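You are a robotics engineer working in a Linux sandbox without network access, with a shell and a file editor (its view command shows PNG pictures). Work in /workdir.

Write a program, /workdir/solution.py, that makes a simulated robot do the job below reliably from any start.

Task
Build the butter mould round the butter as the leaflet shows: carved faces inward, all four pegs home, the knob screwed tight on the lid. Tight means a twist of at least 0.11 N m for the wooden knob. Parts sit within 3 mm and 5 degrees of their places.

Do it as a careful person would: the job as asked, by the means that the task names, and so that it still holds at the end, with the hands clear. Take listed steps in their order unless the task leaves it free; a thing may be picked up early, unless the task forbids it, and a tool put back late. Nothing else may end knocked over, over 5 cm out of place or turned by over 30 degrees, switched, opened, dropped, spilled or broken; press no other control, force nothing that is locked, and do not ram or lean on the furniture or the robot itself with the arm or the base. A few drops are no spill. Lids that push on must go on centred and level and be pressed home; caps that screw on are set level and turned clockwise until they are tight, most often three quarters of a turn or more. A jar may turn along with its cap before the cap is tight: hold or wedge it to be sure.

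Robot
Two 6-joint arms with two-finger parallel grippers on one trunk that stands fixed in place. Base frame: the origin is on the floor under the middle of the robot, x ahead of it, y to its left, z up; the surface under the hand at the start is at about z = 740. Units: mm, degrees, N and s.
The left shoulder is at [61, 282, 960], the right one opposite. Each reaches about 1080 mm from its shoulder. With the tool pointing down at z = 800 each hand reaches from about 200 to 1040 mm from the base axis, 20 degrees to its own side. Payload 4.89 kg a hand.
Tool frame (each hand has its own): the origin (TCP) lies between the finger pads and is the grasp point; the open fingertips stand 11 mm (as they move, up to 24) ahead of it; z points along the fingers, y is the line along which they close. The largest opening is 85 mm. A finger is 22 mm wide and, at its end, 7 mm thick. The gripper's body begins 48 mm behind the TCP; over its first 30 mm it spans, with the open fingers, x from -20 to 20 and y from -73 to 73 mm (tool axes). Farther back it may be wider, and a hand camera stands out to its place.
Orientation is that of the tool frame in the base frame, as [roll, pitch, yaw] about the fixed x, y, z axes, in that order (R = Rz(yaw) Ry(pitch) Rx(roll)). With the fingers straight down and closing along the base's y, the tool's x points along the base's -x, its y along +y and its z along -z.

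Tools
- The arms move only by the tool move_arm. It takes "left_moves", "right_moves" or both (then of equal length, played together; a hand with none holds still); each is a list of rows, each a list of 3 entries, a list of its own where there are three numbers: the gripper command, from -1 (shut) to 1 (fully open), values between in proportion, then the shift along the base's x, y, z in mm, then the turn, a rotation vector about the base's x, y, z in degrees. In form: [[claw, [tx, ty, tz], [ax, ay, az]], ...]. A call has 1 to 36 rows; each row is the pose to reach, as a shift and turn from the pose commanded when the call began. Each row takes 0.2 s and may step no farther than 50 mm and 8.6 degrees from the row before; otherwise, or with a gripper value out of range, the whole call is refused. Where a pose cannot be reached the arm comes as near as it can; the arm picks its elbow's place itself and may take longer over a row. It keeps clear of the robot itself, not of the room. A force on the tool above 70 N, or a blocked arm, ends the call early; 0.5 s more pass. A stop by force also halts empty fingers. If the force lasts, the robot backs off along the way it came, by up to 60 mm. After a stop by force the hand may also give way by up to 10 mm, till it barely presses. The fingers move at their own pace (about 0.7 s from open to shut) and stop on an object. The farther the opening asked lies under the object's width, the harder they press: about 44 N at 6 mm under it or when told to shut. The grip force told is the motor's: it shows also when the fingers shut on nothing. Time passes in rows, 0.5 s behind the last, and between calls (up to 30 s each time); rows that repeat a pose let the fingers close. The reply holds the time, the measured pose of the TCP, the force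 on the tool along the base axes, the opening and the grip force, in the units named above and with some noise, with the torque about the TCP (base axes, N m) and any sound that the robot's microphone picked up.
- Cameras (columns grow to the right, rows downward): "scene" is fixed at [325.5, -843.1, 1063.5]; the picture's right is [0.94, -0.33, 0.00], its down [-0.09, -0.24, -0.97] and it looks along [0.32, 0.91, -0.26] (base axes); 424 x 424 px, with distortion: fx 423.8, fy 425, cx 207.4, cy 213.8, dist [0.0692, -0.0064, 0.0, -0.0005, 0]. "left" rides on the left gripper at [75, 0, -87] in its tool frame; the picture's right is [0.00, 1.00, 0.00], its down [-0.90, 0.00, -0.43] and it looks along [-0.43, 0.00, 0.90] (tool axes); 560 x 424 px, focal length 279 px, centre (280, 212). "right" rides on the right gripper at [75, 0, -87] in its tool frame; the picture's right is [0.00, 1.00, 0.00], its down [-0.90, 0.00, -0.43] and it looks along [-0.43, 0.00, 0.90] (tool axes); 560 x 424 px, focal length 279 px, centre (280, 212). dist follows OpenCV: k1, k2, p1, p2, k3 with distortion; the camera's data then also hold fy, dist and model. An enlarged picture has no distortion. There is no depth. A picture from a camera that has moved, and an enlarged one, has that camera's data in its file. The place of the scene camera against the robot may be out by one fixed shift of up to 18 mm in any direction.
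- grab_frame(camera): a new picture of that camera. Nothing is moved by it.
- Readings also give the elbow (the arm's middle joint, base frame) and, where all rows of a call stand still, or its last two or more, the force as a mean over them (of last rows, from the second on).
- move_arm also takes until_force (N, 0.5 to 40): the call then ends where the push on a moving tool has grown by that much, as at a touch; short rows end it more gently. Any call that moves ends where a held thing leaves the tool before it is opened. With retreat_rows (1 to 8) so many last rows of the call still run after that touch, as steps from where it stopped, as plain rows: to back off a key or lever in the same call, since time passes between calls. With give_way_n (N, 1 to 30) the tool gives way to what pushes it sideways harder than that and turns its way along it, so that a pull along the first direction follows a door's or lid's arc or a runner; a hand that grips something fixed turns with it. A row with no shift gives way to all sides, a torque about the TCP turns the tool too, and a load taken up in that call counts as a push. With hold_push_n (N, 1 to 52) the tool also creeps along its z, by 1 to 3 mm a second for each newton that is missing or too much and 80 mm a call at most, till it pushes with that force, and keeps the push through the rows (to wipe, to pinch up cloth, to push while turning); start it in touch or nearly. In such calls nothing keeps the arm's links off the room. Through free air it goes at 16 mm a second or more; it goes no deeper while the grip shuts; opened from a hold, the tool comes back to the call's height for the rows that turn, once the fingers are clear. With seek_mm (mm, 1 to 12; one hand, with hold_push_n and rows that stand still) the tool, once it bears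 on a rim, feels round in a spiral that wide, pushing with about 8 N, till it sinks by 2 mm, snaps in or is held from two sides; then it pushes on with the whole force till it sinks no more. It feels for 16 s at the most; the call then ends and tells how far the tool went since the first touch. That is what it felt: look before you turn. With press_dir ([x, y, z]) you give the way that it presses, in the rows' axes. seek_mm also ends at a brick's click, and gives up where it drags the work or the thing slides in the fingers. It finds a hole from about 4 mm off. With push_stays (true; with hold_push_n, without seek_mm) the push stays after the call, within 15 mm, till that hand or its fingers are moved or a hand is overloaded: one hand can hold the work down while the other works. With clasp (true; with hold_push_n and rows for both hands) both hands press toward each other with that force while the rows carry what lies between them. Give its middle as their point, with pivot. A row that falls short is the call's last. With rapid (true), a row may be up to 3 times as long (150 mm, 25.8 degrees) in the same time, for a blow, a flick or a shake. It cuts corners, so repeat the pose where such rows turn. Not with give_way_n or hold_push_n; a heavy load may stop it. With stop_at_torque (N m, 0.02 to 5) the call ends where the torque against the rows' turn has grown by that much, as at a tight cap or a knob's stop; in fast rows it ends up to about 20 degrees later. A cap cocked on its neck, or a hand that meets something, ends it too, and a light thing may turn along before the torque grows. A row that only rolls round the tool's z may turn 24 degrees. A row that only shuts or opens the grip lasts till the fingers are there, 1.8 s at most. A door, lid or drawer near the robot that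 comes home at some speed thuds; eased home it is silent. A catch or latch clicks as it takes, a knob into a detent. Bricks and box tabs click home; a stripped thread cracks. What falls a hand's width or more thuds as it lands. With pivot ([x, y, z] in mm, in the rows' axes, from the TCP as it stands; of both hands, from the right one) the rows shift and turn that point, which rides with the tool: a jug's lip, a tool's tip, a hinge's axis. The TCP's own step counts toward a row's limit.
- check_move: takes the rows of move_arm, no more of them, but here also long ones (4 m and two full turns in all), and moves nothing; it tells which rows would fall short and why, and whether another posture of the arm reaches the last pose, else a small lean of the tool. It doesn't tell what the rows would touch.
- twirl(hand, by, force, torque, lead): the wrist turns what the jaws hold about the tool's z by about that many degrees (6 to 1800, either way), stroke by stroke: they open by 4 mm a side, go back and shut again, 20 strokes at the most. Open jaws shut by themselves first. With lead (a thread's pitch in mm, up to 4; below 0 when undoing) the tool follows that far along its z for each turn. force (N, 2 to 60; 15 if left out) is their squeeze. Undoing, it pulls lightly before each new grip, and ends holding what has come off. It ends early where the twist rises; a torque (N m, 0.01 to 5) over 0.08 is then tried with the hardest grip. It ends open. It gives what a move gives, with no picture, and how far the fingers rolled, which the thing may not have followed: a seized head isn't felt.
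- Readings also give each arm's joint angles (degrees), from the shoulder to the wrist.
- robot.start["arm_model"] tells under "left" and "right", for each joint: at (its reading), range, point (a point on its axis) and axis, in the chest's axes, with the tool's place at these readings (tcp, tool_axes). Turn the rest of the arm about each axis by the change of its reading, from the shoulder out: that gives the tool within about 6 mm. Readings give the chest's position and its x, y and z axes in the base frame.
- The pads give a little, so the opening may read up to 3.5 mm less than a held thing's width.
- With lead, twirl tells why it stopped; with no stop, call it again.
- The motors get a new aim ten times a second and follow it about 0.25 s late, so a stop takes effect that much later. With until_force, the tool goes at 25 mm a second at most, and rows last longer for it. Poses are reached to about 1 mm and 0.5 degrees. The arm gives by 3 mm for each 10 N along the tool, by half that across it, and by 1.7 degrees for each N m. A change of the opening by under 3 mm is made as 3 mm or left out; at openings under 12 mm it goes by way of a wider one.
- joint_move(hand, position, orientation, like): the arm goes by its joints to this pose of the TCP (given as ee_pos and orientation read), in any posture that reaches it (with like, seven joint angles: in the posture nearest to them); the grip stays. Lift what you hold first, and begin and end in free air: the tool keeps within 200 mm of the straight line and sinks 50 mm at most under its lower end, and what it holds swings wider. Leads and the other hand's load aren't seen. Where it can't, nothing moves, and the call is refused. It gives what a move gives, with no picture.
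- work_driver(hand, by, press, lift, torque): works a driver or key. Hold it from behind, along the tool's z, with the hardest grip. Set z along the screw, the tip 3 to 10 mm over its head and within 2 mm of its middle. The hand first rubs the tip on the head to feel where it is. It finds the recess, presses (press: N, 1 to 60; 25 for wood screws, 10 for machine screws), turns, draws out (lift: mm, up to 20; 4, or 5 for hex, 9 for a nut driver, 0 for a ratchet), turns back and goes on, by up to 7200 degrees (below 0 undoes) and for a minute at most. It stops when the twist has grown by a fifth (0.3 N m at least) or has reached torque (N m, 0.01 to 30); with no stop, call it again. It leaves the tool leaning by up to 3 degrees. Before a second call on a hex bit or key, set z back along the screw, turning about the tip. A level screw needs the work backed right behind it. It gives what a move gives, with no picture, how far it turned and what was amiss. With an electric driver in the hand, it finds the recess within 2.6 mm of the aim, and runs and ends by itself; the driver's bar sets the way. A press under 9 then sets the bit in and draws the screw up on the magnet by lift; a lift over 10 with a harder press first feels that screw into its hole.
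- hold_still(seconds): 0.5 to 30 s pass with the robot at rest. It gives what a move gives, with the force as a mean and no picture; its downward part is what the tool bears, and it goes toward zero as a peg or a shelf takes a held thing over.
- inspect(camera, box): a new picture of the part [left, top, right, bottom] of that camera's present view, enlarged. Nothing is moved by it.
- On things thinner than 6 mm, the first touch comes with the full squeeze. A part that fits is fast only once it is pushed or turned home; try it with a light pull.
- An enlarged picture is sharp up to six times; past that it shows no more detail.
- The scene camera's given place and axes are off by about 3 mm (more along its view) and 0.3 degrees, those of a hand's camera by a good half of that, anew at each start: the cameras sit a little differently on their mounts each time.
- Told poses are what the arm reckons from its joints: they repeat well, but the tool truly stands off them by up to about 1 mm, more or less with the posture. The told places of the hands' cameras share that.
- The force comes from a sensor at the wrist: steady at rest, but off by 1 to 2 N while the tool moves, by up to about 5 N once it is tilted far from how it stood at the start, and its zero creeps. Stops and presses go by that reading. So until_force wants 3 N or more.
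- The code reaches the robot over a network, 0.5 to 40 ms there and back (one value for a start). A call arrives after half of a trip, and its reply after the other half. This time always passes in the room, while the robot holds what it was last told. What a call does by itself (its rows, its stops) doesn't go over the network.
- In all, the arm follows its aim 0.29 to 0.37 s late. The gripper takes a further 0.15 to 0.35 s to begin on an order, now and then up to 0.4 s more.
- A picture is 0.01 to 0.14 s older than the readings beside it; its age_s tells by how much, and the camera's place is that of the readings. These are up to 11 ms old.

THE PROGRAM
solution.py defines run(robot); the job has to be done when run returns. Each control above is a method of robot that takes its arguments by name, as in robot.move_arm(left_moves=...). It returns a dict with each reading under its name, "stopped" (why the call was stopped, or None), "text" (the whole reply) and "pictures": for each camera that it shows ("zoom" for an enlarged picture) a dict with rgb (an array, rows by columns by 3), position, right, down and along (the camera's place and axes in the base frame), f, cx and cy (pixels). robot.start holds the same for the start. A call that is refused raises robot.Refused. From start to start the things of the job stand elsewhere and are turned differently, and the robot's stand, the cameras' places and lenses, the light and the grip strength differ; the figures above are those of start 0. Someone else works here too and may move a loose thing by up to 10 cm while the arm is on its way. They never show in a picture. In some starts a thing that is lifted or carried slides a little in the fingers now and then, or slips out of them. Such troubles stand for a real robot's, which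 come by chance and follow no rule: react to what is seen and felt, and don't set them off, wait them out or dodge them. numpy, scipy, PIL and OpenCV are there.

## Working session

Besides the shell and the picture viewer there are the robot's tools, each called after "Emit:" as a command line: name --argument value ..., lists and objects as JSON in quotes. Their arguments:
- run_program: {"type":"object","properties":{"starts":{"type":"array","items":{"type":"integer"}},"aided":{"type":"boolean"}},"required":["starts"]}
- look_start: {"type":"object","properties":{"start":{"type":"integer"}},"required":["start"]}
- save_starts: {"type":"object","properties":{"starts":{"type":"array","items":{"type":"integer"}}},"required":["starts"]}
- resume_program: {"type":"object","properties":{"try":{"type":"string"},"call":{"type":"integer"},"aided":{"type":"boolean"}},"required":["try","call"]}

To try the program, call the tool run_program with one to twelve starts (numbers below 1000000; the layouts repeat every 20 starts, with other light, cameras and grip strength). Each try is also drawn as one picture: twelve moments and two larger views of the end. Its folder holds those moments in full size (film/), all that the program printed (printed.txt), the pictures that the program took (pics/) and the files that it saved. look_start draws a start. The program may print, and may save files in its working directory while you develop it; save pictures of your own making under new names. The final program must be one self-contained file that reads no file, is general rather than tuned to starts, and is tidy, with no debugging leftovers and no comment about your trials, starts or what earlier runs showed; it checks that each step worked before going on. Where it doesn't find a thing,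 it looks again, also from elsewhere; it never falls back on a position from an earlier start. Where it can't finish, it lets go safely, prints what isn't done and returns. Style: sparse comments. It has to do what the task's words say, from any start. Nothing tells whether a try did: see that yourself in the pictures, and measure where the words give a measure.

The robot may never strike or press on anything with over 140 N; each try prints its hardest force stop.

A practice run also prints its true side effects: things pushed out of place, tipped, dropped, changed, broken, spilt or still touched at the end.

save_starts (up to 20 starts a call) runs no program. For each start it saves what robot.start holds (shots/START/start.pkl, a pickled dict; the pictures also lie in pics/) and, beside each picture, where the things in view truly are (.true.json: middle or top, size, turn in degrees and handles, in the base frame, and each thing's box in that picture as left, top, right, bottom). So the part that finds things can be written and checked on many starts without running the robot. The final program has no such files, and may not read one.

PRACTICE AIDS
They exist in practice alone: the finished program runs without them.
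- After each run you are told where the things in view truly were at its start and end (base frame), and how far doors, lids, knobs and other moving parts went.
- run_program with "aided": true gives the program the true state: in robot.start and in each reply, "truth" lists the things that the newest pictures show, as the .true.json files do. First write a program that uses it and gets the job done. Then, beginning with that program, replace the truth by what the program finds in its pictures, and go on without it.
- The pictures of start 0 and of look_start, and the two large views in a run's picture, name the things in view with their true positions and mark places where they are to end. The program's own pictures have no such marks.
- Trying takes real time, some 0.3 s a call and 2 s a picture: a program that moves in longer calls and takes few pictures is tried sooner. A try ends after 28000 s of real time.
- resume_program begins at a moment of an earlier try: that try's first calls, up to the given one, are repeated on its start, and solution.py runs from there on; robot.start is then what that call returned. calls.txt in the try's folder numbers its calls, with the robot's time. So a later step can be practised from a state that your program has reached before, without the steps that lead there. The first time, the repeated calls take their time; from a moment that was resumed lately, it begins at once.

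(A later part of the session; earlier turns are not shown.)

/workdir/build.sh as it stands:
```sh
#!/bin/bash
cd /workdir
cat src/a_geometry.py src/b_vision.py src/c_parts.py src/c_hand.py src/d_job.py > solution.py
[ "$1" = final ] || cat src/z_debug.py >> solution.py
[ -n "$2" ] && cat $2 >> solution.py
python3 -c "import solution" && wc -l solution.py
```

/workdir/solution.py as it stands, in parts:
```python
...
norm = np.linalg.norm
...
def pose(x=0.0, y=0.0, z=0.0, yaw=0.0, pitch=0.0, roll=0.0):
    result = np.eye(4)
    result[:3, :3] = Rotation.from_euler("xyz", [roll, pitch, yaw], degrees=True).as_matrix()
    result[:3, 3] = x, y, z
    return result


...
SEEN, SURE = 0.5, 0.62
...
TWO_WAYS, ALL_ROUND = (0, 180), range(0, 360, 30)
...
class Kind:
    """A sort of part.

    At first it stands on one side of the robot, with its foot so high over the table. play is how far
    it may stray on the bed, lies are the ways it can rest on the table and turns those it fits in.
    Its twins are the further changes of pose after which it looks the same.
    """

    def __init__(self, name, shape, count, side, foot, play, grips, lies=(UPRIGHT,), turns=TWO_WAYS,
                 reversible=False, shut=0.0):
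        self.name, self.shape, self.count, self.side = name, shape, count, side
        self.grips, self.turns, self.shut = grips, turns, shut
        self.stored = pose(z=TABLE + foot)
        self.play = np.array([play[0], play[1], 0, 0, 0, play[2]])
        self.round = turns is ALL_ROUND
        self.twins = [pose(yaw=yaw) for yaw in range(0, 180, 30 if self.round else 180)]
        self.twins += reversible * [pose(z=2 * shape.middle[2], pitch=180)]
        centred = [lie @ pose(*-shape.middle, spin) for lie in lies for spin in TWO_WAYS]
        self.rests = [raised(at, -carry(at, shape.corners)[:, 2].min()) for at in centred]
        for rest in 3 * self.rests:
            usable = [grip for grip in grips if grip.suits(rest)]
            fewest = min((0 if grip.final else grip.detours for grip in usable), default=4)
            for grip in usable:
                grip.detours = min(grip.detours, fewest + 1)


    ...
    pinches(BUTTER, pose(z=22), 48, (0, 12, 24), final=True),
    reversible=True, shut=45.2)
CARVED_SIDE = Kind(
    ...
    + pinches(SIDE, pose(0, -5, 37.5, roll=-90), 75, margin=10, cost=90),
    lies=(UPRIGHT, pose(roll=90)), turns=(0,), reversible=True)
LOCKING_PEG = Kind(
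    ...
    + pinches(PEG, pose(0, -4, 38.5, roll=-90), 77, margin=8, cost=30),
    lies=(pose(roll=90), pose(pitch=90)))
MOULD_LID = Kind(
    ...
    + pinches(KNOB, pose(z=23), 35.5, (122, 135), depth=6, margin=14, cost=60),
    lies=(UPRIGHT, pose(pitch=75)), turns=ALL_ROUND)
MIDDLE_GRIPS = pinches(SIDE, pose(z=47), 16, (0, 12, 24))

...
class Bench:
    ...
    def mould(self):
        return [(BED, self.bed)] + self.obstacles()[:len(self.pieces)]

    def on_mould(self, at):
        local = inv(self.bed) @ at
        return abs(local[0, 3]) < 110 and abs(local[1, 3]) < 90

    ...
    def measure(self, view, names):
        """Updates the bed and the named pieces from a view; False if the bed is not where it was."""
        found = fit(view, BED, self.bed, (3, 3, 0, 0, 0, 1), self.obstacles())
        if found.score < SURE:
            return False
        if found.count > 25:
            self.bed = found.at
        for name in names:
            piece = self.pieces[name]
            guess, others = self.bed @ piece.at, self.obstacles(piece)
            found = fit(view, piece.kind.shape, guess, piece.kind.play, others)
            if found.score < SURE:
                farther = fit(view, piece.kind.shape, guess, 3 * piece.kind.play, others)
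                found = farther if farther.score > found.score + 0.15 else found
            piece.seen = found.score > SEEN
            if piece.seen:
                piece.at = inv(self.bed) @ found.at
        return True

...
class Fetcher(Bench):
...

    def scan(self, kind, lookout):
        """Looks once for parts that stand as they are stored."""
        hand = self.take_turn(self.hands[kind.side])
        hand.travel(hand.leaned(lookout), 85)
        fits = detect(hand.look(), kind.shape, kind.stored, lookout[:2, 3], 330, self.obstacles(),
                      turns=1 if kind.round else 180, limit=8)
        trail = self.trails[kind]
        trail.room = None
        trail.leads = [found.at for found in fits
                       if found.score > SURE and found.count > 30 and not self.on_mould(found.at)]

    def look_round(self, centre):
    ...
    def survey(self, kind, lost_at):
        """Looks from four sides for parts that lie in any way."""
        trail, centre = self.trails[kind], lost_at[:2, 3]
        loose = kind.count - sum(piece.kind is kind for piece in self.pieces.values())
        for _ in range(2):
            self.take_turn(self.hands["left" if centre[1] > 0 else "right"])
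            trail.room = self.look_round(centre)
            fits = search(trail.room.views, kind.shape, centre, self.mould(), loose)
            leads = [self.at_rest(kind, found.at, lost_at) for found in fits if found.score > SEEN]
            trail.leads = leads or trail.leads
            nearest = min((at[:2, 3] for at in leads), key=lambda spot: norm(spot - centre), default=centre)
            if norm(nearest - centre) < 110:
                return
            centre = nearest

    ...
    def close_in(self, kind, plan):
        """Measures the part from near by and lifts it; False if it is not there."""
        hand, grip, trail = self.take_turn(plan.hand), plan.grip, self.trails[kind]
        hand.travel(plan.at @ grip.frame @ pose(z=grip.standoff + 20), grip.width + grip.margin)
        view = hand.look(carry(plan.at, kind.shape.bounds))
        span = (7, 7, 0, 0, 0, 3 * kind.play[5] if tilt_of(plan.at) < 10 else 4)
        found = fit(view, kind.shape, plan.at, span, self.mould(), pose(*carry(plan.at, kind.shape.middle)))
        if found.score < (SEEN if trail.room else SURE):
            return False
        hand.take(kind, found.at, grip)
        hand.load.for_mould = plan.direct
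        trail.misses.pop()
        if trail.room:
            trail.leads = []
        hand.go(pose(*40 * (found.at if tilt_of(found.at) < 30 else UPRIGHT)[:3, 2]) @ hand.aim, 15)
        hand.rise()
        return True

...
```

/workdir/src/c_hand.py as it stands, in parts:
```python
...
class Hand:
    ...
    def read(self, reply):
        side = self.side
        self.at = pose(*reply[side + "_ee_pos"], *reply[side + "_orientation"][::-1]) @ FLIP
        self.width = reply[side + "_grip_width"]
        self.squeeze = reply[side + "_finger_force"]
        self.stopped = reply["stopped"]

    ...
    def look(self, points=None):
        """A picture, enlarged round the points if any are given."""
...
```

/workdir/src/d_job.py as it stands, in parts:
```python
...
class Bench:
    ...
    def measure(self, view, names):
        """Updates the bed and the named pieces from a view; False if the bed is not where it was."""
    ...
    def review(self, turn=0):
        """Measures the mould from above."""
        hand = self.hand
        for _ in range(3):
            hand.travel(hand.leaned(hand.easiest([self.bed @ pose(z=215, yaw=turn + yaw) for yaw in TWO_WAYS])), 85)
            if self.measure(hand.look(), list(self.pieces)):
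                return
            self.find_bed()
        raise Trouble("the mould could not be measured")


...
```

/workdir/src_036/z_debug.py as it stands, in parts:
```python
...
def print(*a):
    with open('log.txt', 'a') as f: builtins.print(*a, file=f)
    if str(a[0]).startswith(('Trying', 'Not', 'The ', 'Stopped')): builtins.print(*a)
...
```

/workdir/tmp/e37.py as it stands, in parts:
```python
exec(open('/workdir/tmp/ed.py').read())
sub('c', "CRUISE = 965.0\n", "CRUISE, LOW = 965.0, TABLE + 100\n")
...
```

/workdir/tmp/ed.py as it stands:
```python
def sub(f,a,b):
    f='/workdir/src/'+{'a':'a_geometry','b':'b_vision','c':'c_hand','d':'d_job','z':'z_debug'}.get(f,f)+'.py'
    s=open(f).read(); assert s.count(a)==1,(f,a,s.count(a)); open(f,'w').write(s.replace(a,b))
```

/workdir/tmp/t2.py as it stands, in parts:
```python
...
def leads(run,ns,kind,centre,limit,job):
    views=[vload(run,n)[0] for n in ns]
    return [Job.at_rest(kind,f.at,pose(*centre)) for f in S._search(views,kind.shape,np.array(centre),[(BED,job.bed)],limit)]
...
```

```bash
cd /workdir; python3 - <<'EOF'
import glob,re,collections,numpy as np
near=collections.defaultdict(list)
for f in sorted(glob.glob('runs/03[0-9]_start*/log.txt')):
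    L=open(f).read().split('\n')
    for i,l in enumerate(L):
        if l.startswith('    plan') and ('left' in l or 'right' in l):
            sv=any('survey' in x for x in L[max(0,i-14):i]) or any('put down' in x for x in L[max(0,i-8):i])
            for k in L[i+1:i+5]:
                m=re.match(r'    fit (\w+) +([\d.]+)/(\d+)',k)
                if m: near[m[1],sv].append((float(m[2]),f[5:-8],i)); break
for k in (('PEG',False),('LID',False),('KNOB',False)): print(k,sorted(x[0] for x in near[k]))
EOF
grep -h "detect PEG" runs/037_start*/log.txt | cut -c1-180; grep -h "detect LID" runs/037_start*/log.txt | cut -c1-180; sed -n 244,262p runs/037_start107/log.txt | cut -c1-180;  sed -n 300,315p runs/037_start105/log.txt | cut -c1-180; sed -n 308,322p runs/037_start102/log.txt | cut -c1-180
```

```text
('PEG', False) [0.22, 0.22, 0.23, 0.25, 0.27, 0.51, 0.64, 0.66, 0.66, 0.67, 0.67, 0.67, 0.68, 0.68, 0.68, 0.69, 0.69, 0.69, 0.7, 0.7, 0.71, 0.71, 0.71, 0.72, 0.72, 0.72, 0.72, 0.72, 0.73, 0.73, 0.73, 0.74, 0.74, 0.74, 0.74, 0.74, 0.75, 0.75, 0.75, 0.75, 0.75, 0.75, 0.75, 0.76, 0.76, 0.76, 0.76, 0.76, 0.76, 0.76, 0.76, 0.77, 0.77, 0.77, 0.77, 0.77, 0.77, 0.77, 0.77, 0.78, 0.78, 0.78, 0.78, 0.78, 0.78, 0.79, 0.79, 0.79, 0.79, 0.79, 0.79, 0.79, 0.8, 0.8, 0.8, 0.8, 0.8, 0.8, 0.8, 0.8, 0.8, 0.8, 0.81, 0.81, 0.81, 0.81, 0.81, 0.82, 0.82, 0.82, 0.82, 0.82, 0.83, 0.83, 0.83, 0.83, 0.83, 0.83, 0.83, 0.83, 0.84, 0.84, 0.88]
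('LID', False) [0.04, 0.36, 0.45, 0.5, 0.6, 0.64, 0.91, 0.92, 0.93, 0.94, 0.94, 0.95, 0.95, 0.95, 0.95, 0.95, 0.95, 0.95, 0.95, 0.95, 0.95, 0.96, 0.96, 0.96, 0.96, 0.97, 0.97, 0.97, 0.98]
('KNOB', False) [0.8, 0.81, 0.81, 0.82, 0.82, 0.83, 0.83, 0.83, 0.84, 0.84, 0.84, 0.85, 0.85, 0.85, 0.86, 0.86, 0.87, 0.87, 0.88, 0.88, 0.89, 0.89, 0.9, 0.91, 0.93]
    detect PEG 0.76/107@712,-218 0.73/96@712,-266 0.69/113@714,-170 0.28/115@772,-272 0.28/94@686,-311
    detect PEG 0.73/106@710,-314 0.40/109@789,-278
    detect PEG 0.74/90@650,-338 0.69/100@665,-242 0.39/93@655,-205 0.38/89@641,-292
    detect PEG 0.71/90@657,-290 0.70/104@671,-195 0.44/100@709,-230
    detect PEG 0.68/111@813,-229 0.67/122@813,-180 0.53/104@796,-282 0.33/105@635,-449 0.17/110@777,-150
    detect PEG 0.69/110@812,-277 0.47/112@797,-142 0.41/108@637,-448
    detect PEG 0.47/112@796,-143 0.43/99@641,-455
    detect PEG 0.65/99@812,-133 0.47/85@659,-460 0.06/103@917,-175 0.03/49@782,-33
    detect PEG 0.78/106@766,-324 0.71/106@766,-227 0.70/106@767,-275 0.66/116@768,-179 0.10/79@532,-388
    detect PEG 0.77/98@708,-279 0.72/107@709,-327 0.72/98@707,-231 0.48/98@690,-191 0.15/104@741,-209
    detect PEG 0.42/98@691,-192 0.13/68@584,-77 0.07/118@741,-209
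    detect PEG 0.74/76@706,-183 0.43/86@736,-463 0.18/120@797,34 0.05/117@823,1
    detect PEG 0.66/117@777,-180 0.66/119@771,-228 0.64/123@784,-131 0.57/73@534,-262
    detect PEG 0.64/77@540,-254 0.25/97@442,-603 0.07/111@538,-583 0.07/106@482,-582 0.04/119@625,-582
    detect PEG 0.61/50@543,-262 0.32/106@782,-100 0.02/102@582,-582
    detect PEG 0.65/101@786,-85 0.56/43@564,-263 0.14/92@765,37 0.06/105@643,-583 0.06/106@680,-583 0.06/113@761,-583
    detect PEG 0.73/92@668,-241 0.71/102@673,-337 0.66/102@666,-192 0.36/92@654,-287 0.12/95@564,-447
    detect PEG 0.72/92@670,-288 0.41/99@579,-463 0.13/63@616,-66
    detect PEG 0.70/102@651,-377 0.66/92@632,-282 0.28/87@625,-324 0.08/114@733,-215
    detect PEG 0.69/88@640,-329 0.43/120@767,-218 0.34/94@643,-410 0.02/43@599,-71
    detect PEG 0.75/66@641,-329 0.67/84@657,-424 0.41/104@779,-225 0.06/107@809,-104
    detect PEG 0.72/94@682,-260 0.71/101@681,-308 0.67/102@681,-357 0.62/102@683,-211
    detect PEG 0.74/91@651,-186 0.74/91@662,-233 0.67/97@641,-139 0.41/83@656,-275
    detect PEG 0.67/101@672,-280 0.05/104@732,-190 0.02/43@414,-74 0.01/65@512,16
    detect PEG 0.73/101@652,-391 0.73/91@662,-296 0.70/100@667,-248 0.45/91@643,-335 0.14/98@709,-293
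    detect PEG 0.88/20@620,1 0.76/92@657,-344 0.06/109@773,-164 0.06/98@708,-291 0.02/75@617,-127
    detect PEG 0.69/98@709,-300 0.66/108@714,-252 0.64/108@705,-348 0.22/97@676,-382 0.19/113@753,-273
    detect PEG 0.69/109@702,-396 0.47/24@745,-129 0.35/116@766,-269 0.01/44@611,-143
    detect LID 0.91/113@452,-344 0.61/133@725,-281 0.60/135@728,-200 0.48/138@537,-226
    detect LID 0.94/124@524,-446 0.60/28@508,13 0.60/131@679,-226 0.56/90@477,-264
    detect LID 0.63/139@813,-242 0.59/150@653,-252
    detect LID 0.74/149@842,-430 0.64/129@962,-178 0.58/115@812,-246 0.51/137@813,-163 0.48/26@726,5
    detect LID 0.75/120@542,-243 0.63/93@634,-77 0.62/137@782,-291 0.58/137@769,-210
    detect LID 0.80/141@550,-387 0.65/134@722,-213 0.61/133@723,-294 0.58/29@546,-3 0.58/114@487,-233
    detect LID 0.93/123@681,-312 0.52/144@542,-131 0.48/162@792,-191
    detect LID 0.71/23@579,3 0.59/130@685,-305 0.55/118@538,-266 0.55/130@680,-224
    detect LID 0.88/151@860,-369 0.65/125@891,-162 0.54/92@670,-224 0.50/90@672,-306
    detect LID 0.63/127@634,-319 0.54/153@664,-396 0.51/116@522,-288
    detect LID 0.62/127@634,-319 0.52/116@523,-288 0.52/153@665,-396
    detect LID 0.88/107@777,-526 0.65/81@521,-288 0.60/116@641,-314 0.52/139@655,-395 0.47/23@540,-36
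    detect LID 0.97/72@394,-277 0.60/131@694,-325 0.57/131@694,-244 0.51/119@545,-260 0.42/44@454,3
    detect LID 0.94/129@631,-463 0.60/129@677,-246 0.57/129@659,-167 0.48/115@503,-266 0.47/118@541,-270
    detect LID 0.95/125@621,-532 0.56/129@677,-282
    detect LID 0.72/147@529,-464 0.59/133@718,-367 0.57/133@724,-286 0.46/121@564,-284
    fit PEG    0.87/48 d [ 0.  -0.1  0.   0.   0.  -0.4] 
    fit PEG    0.84/49 d [1.4 0.4 0.  0.  0.  0. ] 
    end +1 [68.9  1.   0.1] end -1 [-67.5   0.5   0. ] butter [-0.4  0.9 -0.2] side +1 [ 1.1 36.7  0.2] side -1 [   1.  -36. -180.] peg +1 -1 [ 69.8 -50.1  -1. ] peg +1 +1 [69.5 51
> add_peg right -1 -1 t=390 call 238 real 1646
  view 41 t=395 call 241 right at [ 500.  -279.8 1080.2    0.1    0.3] w 85.3 ff 0.0 f 279
    detect PEG 0.69/88@640,-329 0.43/120@767,-218 0.34/94@643,-410 0.02/43@599,-71
> choose right t=395 call 241 real 1667
    plan 2 right [ 640.6 -329.8  747.    81.4    0. ] direct True grip 0 w 11 lean 0 tilt 0
  view 42 t=402 call 244 right at [ 641.  -329.8  873.8   81.5    0.3] w 26.9 ff 0.0 f 946
    fit PEG    0.51/86 d [ 1.3 -0.2  0.   0.   0.  14.1] 
  view 43 t=406 call 247 right at [ 640.1 -329.7 1040.     0.5    0.3] w 85.3 ff 0.0 f 279
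    detect PEG 0.75/66@641,-329 0.67/84@657,-424 0.41/104@779,-225 0.06/107@809,-104
> choose right t=406 call 247 real 1710
    plan 2 right [ 641.4 -329.8  747.    94.6    0. ] direct True grip 1 w 11 lean 0 tilt 0
  view 44 t=413 call 250 right at [ 641.7 -330.   874.5  -85.4    0.1] w 26.9 ff 0.1 f 946
    fit PEG    0.68/77 d [ 0.5 -0.   0.   0.   0.   4.9] 
    feel short -0.1  off [-0.1  0.2 -0.1] F [-0.3, -0.8, -0.7] call 252
    grip 0.0 -> w 11.1 ff 38.0
  view 45 t=424 call 258 right at [465.2 -87.  933.4   5.5   0.1] w 11.1 ff 38.0 f 279
    fit PEG    0.93/33 d [ 2.7 -0.2  0.   0.   0.  -0.2] 
    end +1 [66.8  0.4 -1.2] end -1 [-68.8   1.1   0.4] butter [ 0.5 -0.5  0.2] side +1 [-0.7 38.2 -0.2] side -1 [ -0.6 -36.  179.9] peg -1 -1 [-68.1 -49.6   0.2] peg -1 +1 [-69.3  
> add_peg right 1 1 t=506 call 290 real 2008
  view 55 t=511 call 293 right at [ 499.9 -280.2 1079.3   -0.3    0.3] w 84.8 ff 0.1 f 279
    detect PEG 0.64/77@540,-254 0.25/97@442,-603 0.07/111@538,-583 0.07/106@482,-582 0.04/119@625,-582
> choose right t=511 call 293 real 2029
    plan 1 right [ 540.8 -254.9  747.   151.6    0. ] direct True grip 1 w 11 lean 0 tilt 0
  view 56 t=517 call 296 right at [ 541.1 -254.8  873.8  -28.3    0.3] w 26.9 ff 0.2 f 946
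    fit PEG    0.23/69 d [0.1 0.4 0.  0.  0.  0.3] 
  view 57 t=520 call 299 right at [ 540.7 -254.9 1040.4   -0.1    0.2] w 84.8 ff 0.1 f 279
    detect PEG 0.61/50@543,-262 0.32/106@782,-100 0.02/102@582,-582
> survey right t=520 call 299 real 2062
  view 58 t=527 call 301 right at [ 586.7 -201.4 1029.7 -130.7    0.3] w 84.8 ff 0.1 f 279
  view 59 t=530 call 303 right at [ 487.9 -209.2 1029.9  -40.6    0.3] w 84.8 ff 0.0 f 279
  view 60 t=534 call 305 right at [ 495.1 -307.9 1029.8   49.4    0.1] w 84.8 ff 0.0 f 279
  view 61 t=537 call 307 right at [ 594.2 -300.6 1030.   139.4    0.3] w 84.8 ff 0.1 f 279
    end +1 [67.8  0.7 -0.3] end -1 [-69.1   0.    0.2] butter [-0.8 -0.3  0.2] side +1 [-0.5 37.3 -0.1] side -1 [ -0.4 -36.5 179.9] peg -1 -1 [-68.7 -50.6   1.1] peg -1 +1 [-69.6  
> add_lid right t=500 call 287 real 2009
  view 50 t=506 call 290 right at [ 499.8 -279.7 1079.7   -0.3    0.4] w 85.2 ff 0.1 f 279
    detect LID 0.63/139@813,-242 0.59/150@653,-252
> choose right t=506 call 290 real 2031
    plan 2 right [ 813.5 -242.8  740.    87.9    0. ] direct True grip 0 w 54 lean 0 tilt 0
    feel short -0.1  off [ 0.3 -0.2 -0.1] F [0.7, 0.8, -0.2] call 292
  view 51 t=519 call 294 right at [ 813.9 -243.   824.    87.6    0.3] w 70.4 ff 0.1 f 481
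    fit LID    0.50/110 d [-4.5  1.3  0.   0.   0.   2.1] 
  view 52 t=524 call 297 right at [ 813.6 -242.7 1039.8   -0.3    0.2] w 85.2 ff 0.1 f 279
    detect LID 0.74/149@842,-430 0.64/129@962,-178 0.58/115@812,-246 0.51/137@813,-163 0.48/26@726,5
> choose right t=524 call 297 real 2097
    plan 2 right [ 842.9 -430.4  740.    90.1    0. ] direct True grip 1 w 54 lean 0 tilt 0
    feel short 0.3  off [ 0.3 -0.2  0.3] F [0.4, 0.7, 0.6] call 299
  view 53 t=538 call 301 right at [ 843.2 -430.6  824.5  -90.     0.1] w 70.4 ff 0.0 f 481
```

```bash
cd /workdir; grep -H "detect BUTTER" runs/03*_start*/log.txt | grep -E " 0\.(6|7)[0-9]/" | cut -c6-170; echo;  grep -H "detect END" runs/03*_start*/log.txt | grep -E " 0\.(6|7)[0-9]/" | cut -c6-170; echo; grep -H "detect SIDE" runs/03*_start*/log.txt | grep -E " 0\.(5|6)[0-9]/" | cut -c6-170; echo; grep -H "detect KNOB" runs/03*_start*/log.txt | grep -E " 0\.(5[5-9]|6[0-9]|7[0-5])/" | cut -c6-170; echo; grep -H "detect LID" runs/03[0-6]*_start*/log.txt | grep -E " 0\.(6[2-9]|7[0-9])/" | cut -c6-170
```

```text
030_start10/log.txt:    detect BUTTER 0.89/93@447,158 0.60/104@645,235 0.51/108@704,247
030_start15/log.txt:    detect BUTTER 0.84/98@585,244 0.64/108@717,250 0.34/109@712,169 0.29/93@502,42
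035_start20/log.txt:    detect BUTTER 0.96/95@537,343 0.69/112@767,281 0.50/108@708,290
035_start27/log.txt:    detect BUTTER 0.82/96@558,222 0.67/104@661,240 0.38/108@722,243
036_start20/log.txt:    detect BUTTER 0.96/95@537,343 0.69/112@767,281 0.49/108@708,291
036_start31/log.txt:    detect BUTTER 0.98/92@522,225 0.69/106@673,281
036_start33/log.txt:    detect BUTTER 0.84/95@508,169 0.68/106@678,230 0.45/110@733,246
036_start35/log.txt:    detect BUTTER 0.79/98@584,243 0.70/113@777,257 0.50/107@701,248 0.42/89@709,167 0.37/93@504,39
037_start103/log.txt:    detect BUTTER 0.78/97@561,192 0.24/105@675,335
037_start105/log.txt:    detect BUTTER 0.96/103@628,382 0.63/99@739,377
037_start107/log.txt:    detect BUTTER 0.89/96@558,222 0.69/104@661,240 0.63/105@662,198

030_start11/log.txt:    detect END 0.81/244@600,-268 0.77/235@552,-297 0.47/24@716,-67 0.37/242@652,-313 0.00/21@722,-503
035_start23/log.txt:    detect END 0.81/258@691,-241 0.75/250@638,-225
035_start27/log.txt:    detect END 0.85/230@542,-282 0.78/221@488,-269 0.00/18@719,-493 0.00/19@718,-67
035_start28/log.txt:    detect END 0.82/229@535,-259 0.79/235@591,-261 0.43/241@631,-276 0.31/16@722,-66
036_start22/log.txt:    detect END 0.82/253@666,-267 0.76/246@614,-245 0.40/266@745,-200 0.00/12@727,-496
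036_start33/log.txt:    detect END 0.93/232@509,-354 0.88/241@565,-354 0.67/22@722,-491 0.00/18@725,-63
036_start34/log.txt:    detect END 0.88/178@483,-217 0.73/231@529,-249
037_start100/log.txt:    detect END 0.90/233@535,-211 0.88/241@587,-231 0.61/14@729,-47 0.42/239@656,-236 0.00/14@730,-513
037_start101/log.txt:    detect END 0.94/160@443,-234 0.79/215@493,-259 0.17/14@724,-60 0.00/15@726,-494

030_start12/log.txt:    detect SIDE 0.83/205@705,229 0.65/200@758,210 0.09/204@537,22
033_start12/log.txt:    detect SIDE 0.84/205@705,228 0.64/199@758,210 0.09/203@536,21
033_start5/log.txt:    detect SIDE 0.74/132@784,420 0.51/55@741,125 0.45/200@788,366
033_start5/log.txt:    detect SIDE 0.54/54@741,125 0.51/200@733,346
035_start19/log.txt:    detect SIDE 0.82/198@648,265 0.75/208@703,265 0.55/208@703,227
035_start20/log.txt:    detect SIDE 0.82/211@724,330 0.67/219@779,322 0.08/48@714,496
036_start20/log.txt:    detect SIDE 0.82/211@724,331 0.70/12@726,56 0.68/219@779,322 0.10/45@713,493
036_start30/log.txt:    detect SIDE 0.76/190@654,196 0.76/205@709,208 0.52/197@646,232 0.49/48@706,82 0.05/184@507,47
036_start33/log.txt:    detect SIDE 0.72/180@685,192 0.69/213@739,206 0.01/39@727,507
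036_start35/log.txt:    detect SIDE 0.81/188@716,208 0.67/218@771,214 0.10/40@723,64 0.08/39@721,501
037_start100/log.txt:    detect SIDE 0.82/211@724,329 0.67/219@779,320 0.08/48@706,480
037_start105/log.txt:    detect SIDE 0.50/66@740,126 0.24/41@722,509 0.13/193@666,325
037_start105/log.txt:    detect SIDE 0.77/202@728,418 0.66/45@707,65
037_start108/log.txt:    detect SIDE 0.85/196@644,305 0.82/205@700,296 0.53/187@651,343

030_start17/log.txt:    detect KNOB 0.74/32@440,-261
033_start17/log.txt:    detect KNOB 0.56/53@296,-246 0.40/55@206,-157 0.31/48@205,-110
035_start26/log.txt:    detect KNOB 0.75/57@595,-489 0.56/58@686,-196 0.47/57@685,-357 0.41/56@685,-254 0.38/56@684,-305
035_start29/log.txt:    detect KNOB 0.57/57@690,-286 0.56/57@651,-126 0.43/57@675,-225 0.37/56@667,-184
035_start29/log.txt:    detect KNOB 0.55/57@691,-286 0.50/57@651,-126 0.42/56@667,-187 0.38/56@681,-236
037_start106/log.txt:    detect KNOB 0.71/57@596,-489

030_start11/log.txt:    detect LID 0.63/146@529,-462 0.59/133@718,-365 0.56/133@725,-284 0.50/120@551,-290
030_start13/log.txt:    detect LID 0.73/147@519,-526 0.56/134@724,-348 0.46/120@521,-354
030_start16/log.txt:    detect LID 0.87/114@481,-288 0.82/23@507,18 0.63/125@617,-274 0.61/134@737,-249 0.51/160@747,-168
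033_start12/log.txt:    detect LID 0.79/152@834,-438 0.56/119@735,-326 0.51/142@730,-407
033_start17/log.txt:    detect LID 0.92/123@772,-440 0.63/134@735,-293 0.63/135@737,-212 0.58/123@604,-274 0.47/135@634,-77
033_start4/log.txt:    detect LID 0.73/141@550,-386 0.73/23@546,2 0.59/133@720,-212 0.56/114@486,-232
035_start27/log.txt:    detect LID 0.64/128@642,-318 0.53/115@504,-285
035_start27/log.txt:    detect LID 0.90/113@777,-528 0.64/115@641,-315 0.61/81@528,-290 0.58/120@652,-379
036_start17/log.txt:    detect LID 0.92/124@772,-440 0.64/134@735,-293 0.59/135@736,-212 0.59/125@610,-271 0.41/129@637,-75
036_start33/log.txt:    detect LID 0.77/147@520,-524 0.60/133@725,-347
036_start4/log.txt:    detect LID 0.73/141@550,-386 0.61/28@539,0 0.55/114@486,-233
036_start4/log.txt:    detect LID 0.70/139@584,-314 0.56/133@720,-287 0.48/112@461,-232
```

```bash
cd /workdir; cat > tmp/e38.py <<'EOF'
exec(open('/workdir/tmp/ed.py').read())
sub('c_parts', '''    Its twins are the further changes of pose after which it looks the same.
''', '''    Its twins are the further changes of pose after which it looks the same, and sure is the score
    that tells it from things like it.
''')
sub('c_parts', "reversible=False, shut=0.0):", "reversible=False, shut=0.0, sure=0.7):")
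sub('c_parts', "self.grips, self.turns, self.shut = grips, turns, shut", "self.grips, self.turns, self.shut, self.sure = grips, turns, shut, sure")
sub('c_parts', "reversible=True, shut=45.2)", "reversible=True, shut=45.2, sure=0.73)")
sub('c_parts', "turns=(0,), reversible=True)", "turns=(0,), reversible=True, sure=SURE)")
sub('c_parts', "lies=(pose(roll=90), pose(pitch=90)))", "lies=(pose(roll=90), pose(pitch=90)), sure=SURE)")
sub('c_parts', "turns=ALL_ROUND)\n", "turns=ALL_ROUND, sure=0.66)\n")
sub('d', '''    def scan(self, kind, lookout):
''', '''    def loose(self, kind):
        return kind.count - sum(piece.kind is kind for piece in self.pieces.values())

    def scan(self, kind, lookout):
''')
sub('d', '''                       if found.score > SURE and found.count > 30 and not self.on_mould(found.at)]
''', '''                       if found.score > kind.sure and found.count > 30 and not self.on_mould(found.at)]
        del trail.leads[self.loose(kind):]
''')
sub('d', '''        loose = kind.count - sum(piece.kind is kind for piece in self.pieces.values())
        for _ in range(2):''', '''        for _ in range(2):''')
sub('d', "self.mould(), loose)", "self.mould(), self.loose(kind))")
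sub('d', "(SEEN if trail.room else SURE)", "(SEEN if trail.room else kind.sure)")
sub('d', '''            if found.score < SURE:
                farther''', '''            if found.score < SURE + 0.1:
                farther''')
EOF
python3 tmp/e38.py; ./build.sh final; awk 'length>120{print FILENAME": "FNR": "length}' solution.py; ./build.sh; rm -f log.txt v0*.pkl
cat > tmp/fin.py <<'EOF'
import glob,re,sys,numpy as np
H={'end +1':(68,0),'end -1':(-68,0),'butter':(0,0),'side +1':(0,36),'side -1':(0,-36),'lid':(0,0),'knob':(0,0)}
H.update({'peg %+d %+d'%(a,b):(68*a,50.5*b) for a in(1,-1) for b in(1,-1)})
for f in sorted(glob.glob('/workdir/runs/%s_start*/log.txt'%sys.argv[1])):
    l=[x for x in open(f) if x.startswith('    end +1')][-1]
    d={n.strip():np.array(v.split(),float) for n,v in re.findall(r'([a-z][a-z +\-1]*?) \[([^\]]*)\]',l)}
    e={n:np.linalg.norm(v[:2]-H[n]) for n,v in d.items()}
    w=max(e,key=e.get); print(f.split('/')[-2],len(d),w,'%.1f'%e[w],'yaw %.1f'%max(abs((v[2]+90)%180-90) for n,v in d.items() if n!='knob'), 'pushes after knob', open(f).read().split('> square_up')[-1].count('> push_side'))
EOF
python3 tmp/fin.py 037; grep -h "fingers rolled" runs/037_start100/log.txt | cut -c1-330
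```

```text
1744 solution.py
1839 solution.py
037_start100 11 peg +1 +1 1.5 yaw 1.5 pushes after knob 2
037_start101 11 peg -1 -1 2.0 yaw 1.4 pushes after knob 2
037_start102 11 peg +1 -1 5.2 yaw 0.9 pushes after knob 2
037_start103 11 peg +1 +1 1.6 yaw 1.9 pushes after knob 2
037_start104 11 side -1 1.3 yaw 0.8 pushes after knob 2
037_start105 11 peg -1 -1 1.0 yaw 2.2 pushes after knob 2
037_start106 11 butter 1.4 yaw 1.3 pushes after knob 2
037_start107 11 peg +1 +1 1.1 yaw 2.1 pushes after knob 2
037_start108 11 peg -1 -1 1.1 yaw 1.3 pushes after knob 2
037_start109 11 peg +1 +1 1.8 yaw 1.6 pushes after knob 2
037_start110 11 butter 1.1 yaw 1.1 pushes after knob 2
037_start111 11 butter 3.4 yaw 2.7 pushes after knob 2
    !! call 329 t 633.9 twirl ['fingers rolled: 720.0', 'strokes: 6'] 84.9 52.0
    !! call 331 t 689.5 twirl ['fingers rolled: 720.0', 'strokes: 6'] 84.9 52.0
    !! call 333 t 745.6 twirl ['fingers rolled: 720.0', 'strokes: 6'] 84.9 52.4
    !! call 335 t 760.0 twirl ['fingers rolled: 8.0', 'strokes: 2', 'stopped: the twist at the wrist rose to the torque asked for'] 84.9 52.4
    !! call 337 t 775.0 twirl ['fingers rolled: 0.0', 'strokes: 2', 'stopped: the twist at the wrist rose to the torque asked for'] 84.9 52.4
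```

```bash
cd /workdir; grep -n -E "fit BUTTER|^> add|^> square" runs/037_start111/log.txt | cut -c1-120 | tail -32; grep -A22 "^> square_up" runs/037_start109/log.txt | grep -E "^>|end \+1" | cut -c1-400; for s in 100 103 106 110; do sed -n '/> square_up/,$p' runs/037_start$s/log.txt | grep -E "end \+1" | cut -c1-330; echo; done
```

```text
62:> add_butter right t=110 call 65 real 423
68:    fit BUTTER 0.92/88 d [-0.5  1.   0.   0.   0.  -0.1] 
73:    fit BUTTER 0.60/77 d [ 0.  -0.  -4.9  0.  -0.  -0. ] 
83:    fit BUTTER 0.94/71 d [ 0.3 -0.2  0.   0.   0.   0. ] 
85:> add_side left 1 t=154 call 88 real 601
109:    fit BUTTER 0.95/70 d [-0.1 -0.1  0.   0.   0.  -0.1] 
123:    fit BUTTER 0.94/71 d [ 0.   0.2 -0.   0.   0.   0.1] 
136:    fit BUTTER 0.77/70 d [ 0.  -0.2  0.   0.   0.  -0.1] 
139:> add_side left -1 t=248 call 143 real 963
161:    fit BUTTER 0.75/71 d [ 0.1 -0.1  0.   0.   0.   0.1] 
176:    fit BUTTER 0.77/71 d [ 0.1 -0.1  0.   0.   0.  -0.1] 
186:    fit BUTTER 0.70/85 d [ 0.6 -0.   0.   0.   0.  -0. ] 
199:    fit BUTTER 0.85/64 d [ 0.2  3.8 -0.   0.   0.  -0.2] 
204:> add_peg right -1 -1 t=345 call 200 real 1334
226:    fit BUTTER 0.80/67 d [-0.   0.1  0.   0.   0.  -0. ] 
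231:> add_peg right 1 -1 t=384 call 223 real 1496
251:    fit BUTTER 0.63/66 d [-0.3 -0.1  0.   0.   0.   0.1] 
257:> add_peg right -1 1 t=416 call 244 real 1641
277:    fit BUTTER 0.68/70 d [-0.   0.   0.   0.   0.   0.1] 
284:> add_peg right 1 1 t=456 call 267 real 1810
306:    fit BUTTER 0.69/77 d [ 0.1 -0.1  0.   0.   0.  -0.2] 
314:> add_lid right t=498 call 291 real 1989
341:    fit BUTTER 0.00/0 d [-0.3  0.3  0.   0.   0.   0.8] 
342:    fit BUTTER 0.00/0 d [-0.2  0.5  0.   0.   0.   1.3] 
351:> add_knob right t=548 call 315 real 2190
373:> square_up right t=782 call 344 real 3411
379:    fit BUTTER 0.00/0 d [-0.5  0.1  0.   0.   0.  -0.4] 
380:    fit BUTTER 0.00/0 d [-0.4  0.3  0.   0.   0.  -0.4] 
400:    fit BUTTER 0.00/0 d [-0.3  0.1  0.   0.   0.  -0.3] 
401:    fit BUTTER 0.00/0 d [0.9 0.8 0.  0.  0.  0.3] 
421:    fit BUTTER 0.00/0 d [-0.5  0.5  0.   0.   0.  -0.9] 
422:    fit BUTTER 0.00/0 d [ 0.2 -0.2  0.   0.   0.   1.4] 
> square_up right t=748 call 336 real 3623
> review right t=749 call 337 real 3627
    end +1 [68.7  0.1 -0.9] end -1 [-68.1   2.6  -0.3] butter [-0.3  0.1  0.1] side +1 [ 1.1 38.4 -1. ] side -1 [ -1.  -35.1 178.7] peg +1 -1 [ 68.  -51.1  -1.5] peg -1 -1 [-68.9 -48.3  -0.5] peg +1 +1 [70.2 51.  -0.8] peg -1 +1 [-67.   53.6  -0.4] lid [-0.2  1.9 -0.1] knob [-0.2  2.2 -0.2]
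> push_side right 1 t=750 call 339 real 3635
> review right t=768 call 348 real 3723
    end +1 [68.8 -0.6 -0.5] end -1 [-68.5   3.   -0.2] butter [-1.4  0.5 -0.7] side +1 [ 0.6 38.7 -1.5] side -1 [  0.9 -35.6 178.5] peg +1 -1 [ 68.4 -51.5  -1.3] peg -1 -1 [-69.  -48.2  -0.1] peg +1 +1 [69.5 50.8  0.3] peg -1 +1 [-67.1  53.7  -0.2] lid [ 0.4  2.1 -0.4] knob [ 0.2  2.3 -0.1]
    end +1 [68.7 -0.7 -0.7] end -1 [-68.3   0.6  -0.4] butter [-1.4  0.5 -0.7] side +1 [ 0.5 36.2 -0.3] side -1 [ -0.8 -37.6 179.2] peg +1 -1 [ 68.4 -51.7  -1. ] peg -1 -1 [-68.3 -50.8  -0.4] peg +1 +1 [69.4 50.4 -0.1] peg -1 +1 [-67.6  51.2  -0.5] lid [ 0.4  0.9 -0.2] knob [ 0.2  1.1 -0.1]
    end +1 [68.8  0.8  0. ] end -1 [-68.1   1.3  -0.4] butter [-1.4  0.5 -0.7] side +1 [ 0.3 37.  -0. ] side -1 [  -0.6  -35.5 -180. ] peg +1 -1 [ 68.9 -50.3  -1.5] peg -1 -1 [-68.1 -50.3  -0.4] peg +1 +1 [68.9 51.7 -0. ] peg -1 +1 [-67.8  51.8  -0.4] lid [ 0.4  0.9 -0.2] knob [ 0.2  1.1 -0.1]

    end +1 [68.6 -1.  -0.8] end -1 [-68.2   2.   -0.7] butter [-0.  -1.  -0.3] side +1 [ 1.4 37.4 -1.1] side -1 [ -0.1 -36.9 178.7] peg +1 -1 [ 68.5 -52.5  -0.7] peg +1 +1 [69.9 50.2 -0.4] peg -1 -1 [-69.2 -49.2  -0.4] peg -1 +1 [-67.1  53.1  -0.2] lid [ 0.1  0.3 -0.2] knob [-0.5  0.5 -0. ]
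    end +1 [68.7 -1.2 -0.9] end -1 [-68.1   0.4  -0.7] butter [-0.  -1.  -0.3] side +1 [ 0.5 35.7  0.1] side -1 [ -0.3 -37.9 179.1] peg +1 -1 [ 68.4 -52.6  -1.4] peg +1 +1 [70.1 50.  -0.8] peg -1 -1 [-68.7 -51.3  -0.6] peg -1 +1 [-67.3  50.7  -0.4] lid [-0.   0.3 -0.4] knob [-0.4  0.4 -0. ]
    end +1 [68.7  0.9 -0.4] end -1 [-68.3   0.2  -0.4] butter [-0.  -1.  -0.3] side +1 [ 1.1 36.8  0.1] side -1 [  -0.2  -35.4 -180. ] peg +1 -1 [ 68.7 -50.4  -1.2] peg +1 +1 [69.4 51.2 -1.9] peg -1 -1 [-68.5 -50.2  -0.5] peg -1 +1 [-67.7  51.8  -0.4] lid [-0.2  0.2 -0.2] knob [-0.4  0.4 -0. ]

    end +1 [68.2 -1.4 -0.7] end -1 [-68.7   1.3  -0.8] butter [-1.3  0.4  0.1] side +1 [ 1.1 37.2 -1.2] side -1 [ -0.2 -37.5 178.8] peg -1 -1 [-69.7 -50.   -0.2] peg +1 -1 [ 66.8 -52.7  -0.6] peg -1 +1 [-68.1  52.6  -1.1] peg +1 +1 [68.3 49.3 -0.4] lid [-0.1 -0.1  0.8] knob [-0.1 -0.2  0.2]
    end +1 [67.8 -0.4 -0.7] end -1 [-68.6   1.3  -0.9] butter [-1.3  0.4  0.1] side +1 [ 1.2 37.7 -0.9] side -1 [  -0.7  -35.8 -180. ] peg -1 -1 [-69.7 -49.6   0.3] peg +1 -1 [ 66.8 -50.6  -0.7] peg -1 +1 [-67.7  52.4  -1.4] peg +1 +1 [68.2 51.1 -0.6] lid [-0.2  0.   0.7] knob [-0.1 -0.   0.2]
    end +1 [68.1  0.2 -0.3] end -1 [-68.3  -0.7  -0.2] butter [-1.3  0.4  0.1] side +1 [ 1.1 35.5  0. ] side -1 [  -0.5  -36.8 -179.9] peg -1 -1 [-68.5 -51.2  -0.3] peg +1 -1 [ 67.3 -51.6  -0.9] peg -1 +1 [-68.2  50.3  -1.3] peg +1 +1 [68.5 49.9 -0.7] lid [-0.1 -0.1  0.6] knob [-0.1 -0.2  0.2]

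    end +1 [68.7 -1.3 -0.9] end -1 [-68.2   1.4  -0.2] butter [ 0.6  0.9 -0.3] side +1 [ 1.  37.2 -1.2] side -1 [ -0.2 -37.3 178.8] peg +1 -1 [ 67.8 -52.4  -1.5] peg +1 +1 [69.1 49.4 -1. ] peg -1 -1 [-69.3 -49.8  -0.7] peg -1 +1 [-67.7  52.5  -0.4] lid [-0.1 -0.1 -0.1] knob [-0.2  0.   0.1]
    end +1 [68.8  0.6 -0.4] end -1 [-68.2   1.3  -0.6] butter [ 0.6  0.9 -0.3] side +1 [ 0.9 37.8 -1. ] side -1 [ -0.1 -35.7 180. ] peg +1 -1 [ 68.1 -50.4  -1.3] peg +1 +1 [69.2 51.4 -1. ] peg -1 -1 [-69.3 -49.3  -0.7] peg -1 +1 [-67.7  52.5  -0.7] lid [ 0.  -0.1 -0.2] knob [-0.2  0.   0.1]
    end +1 [68.7 -0.4 -0.1] end -1 [-68.4   0.3  -0.3] butter [ 0.6  0.9 -0.3] side +1 [ 0.8 35.4  0.1] side -1 [  0.1 -36.6 180. ] peg +1 -1 [ 68.4 -51.4  -1.1] peg +1 +1 [68.7 50.2 -0.5] peg -1 -1 [-68.3 -51.2  -0.4] peg -1 +1 [-68.4  50.4  -0.4] lid [-0.  -0.3 -0.1] knob [-0.4 -0.1  0.1]
```

```bash
cd /workdir; cat > tmp/e39.py <<'EOF'
exec(open('/workdir/tmp/ed.py').read())
sub('d', '''        """Measures the mould from above."""
        hand = self.hand
''', '''        """Measures the mould from above, and the butter until the sides hide its outline."""
        hand = self.hand
        names = [name for name in self.pieces if name != "butter" or "side -1" not in self.pieces]
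''')
sub('d', "self.measure(hand.look(), list(self.pieces))", "self.measure(hand.look(), names)")
EOF
python3 tmp/e39.py; ./build.sh; rm -f log.txt v0*.pkl; df -h /workdir | tail -1; du -sh runs
```

```text
1840 solution.py
/dev/vda        252G  7.2G   74G   9% /
5.7G	runs
```

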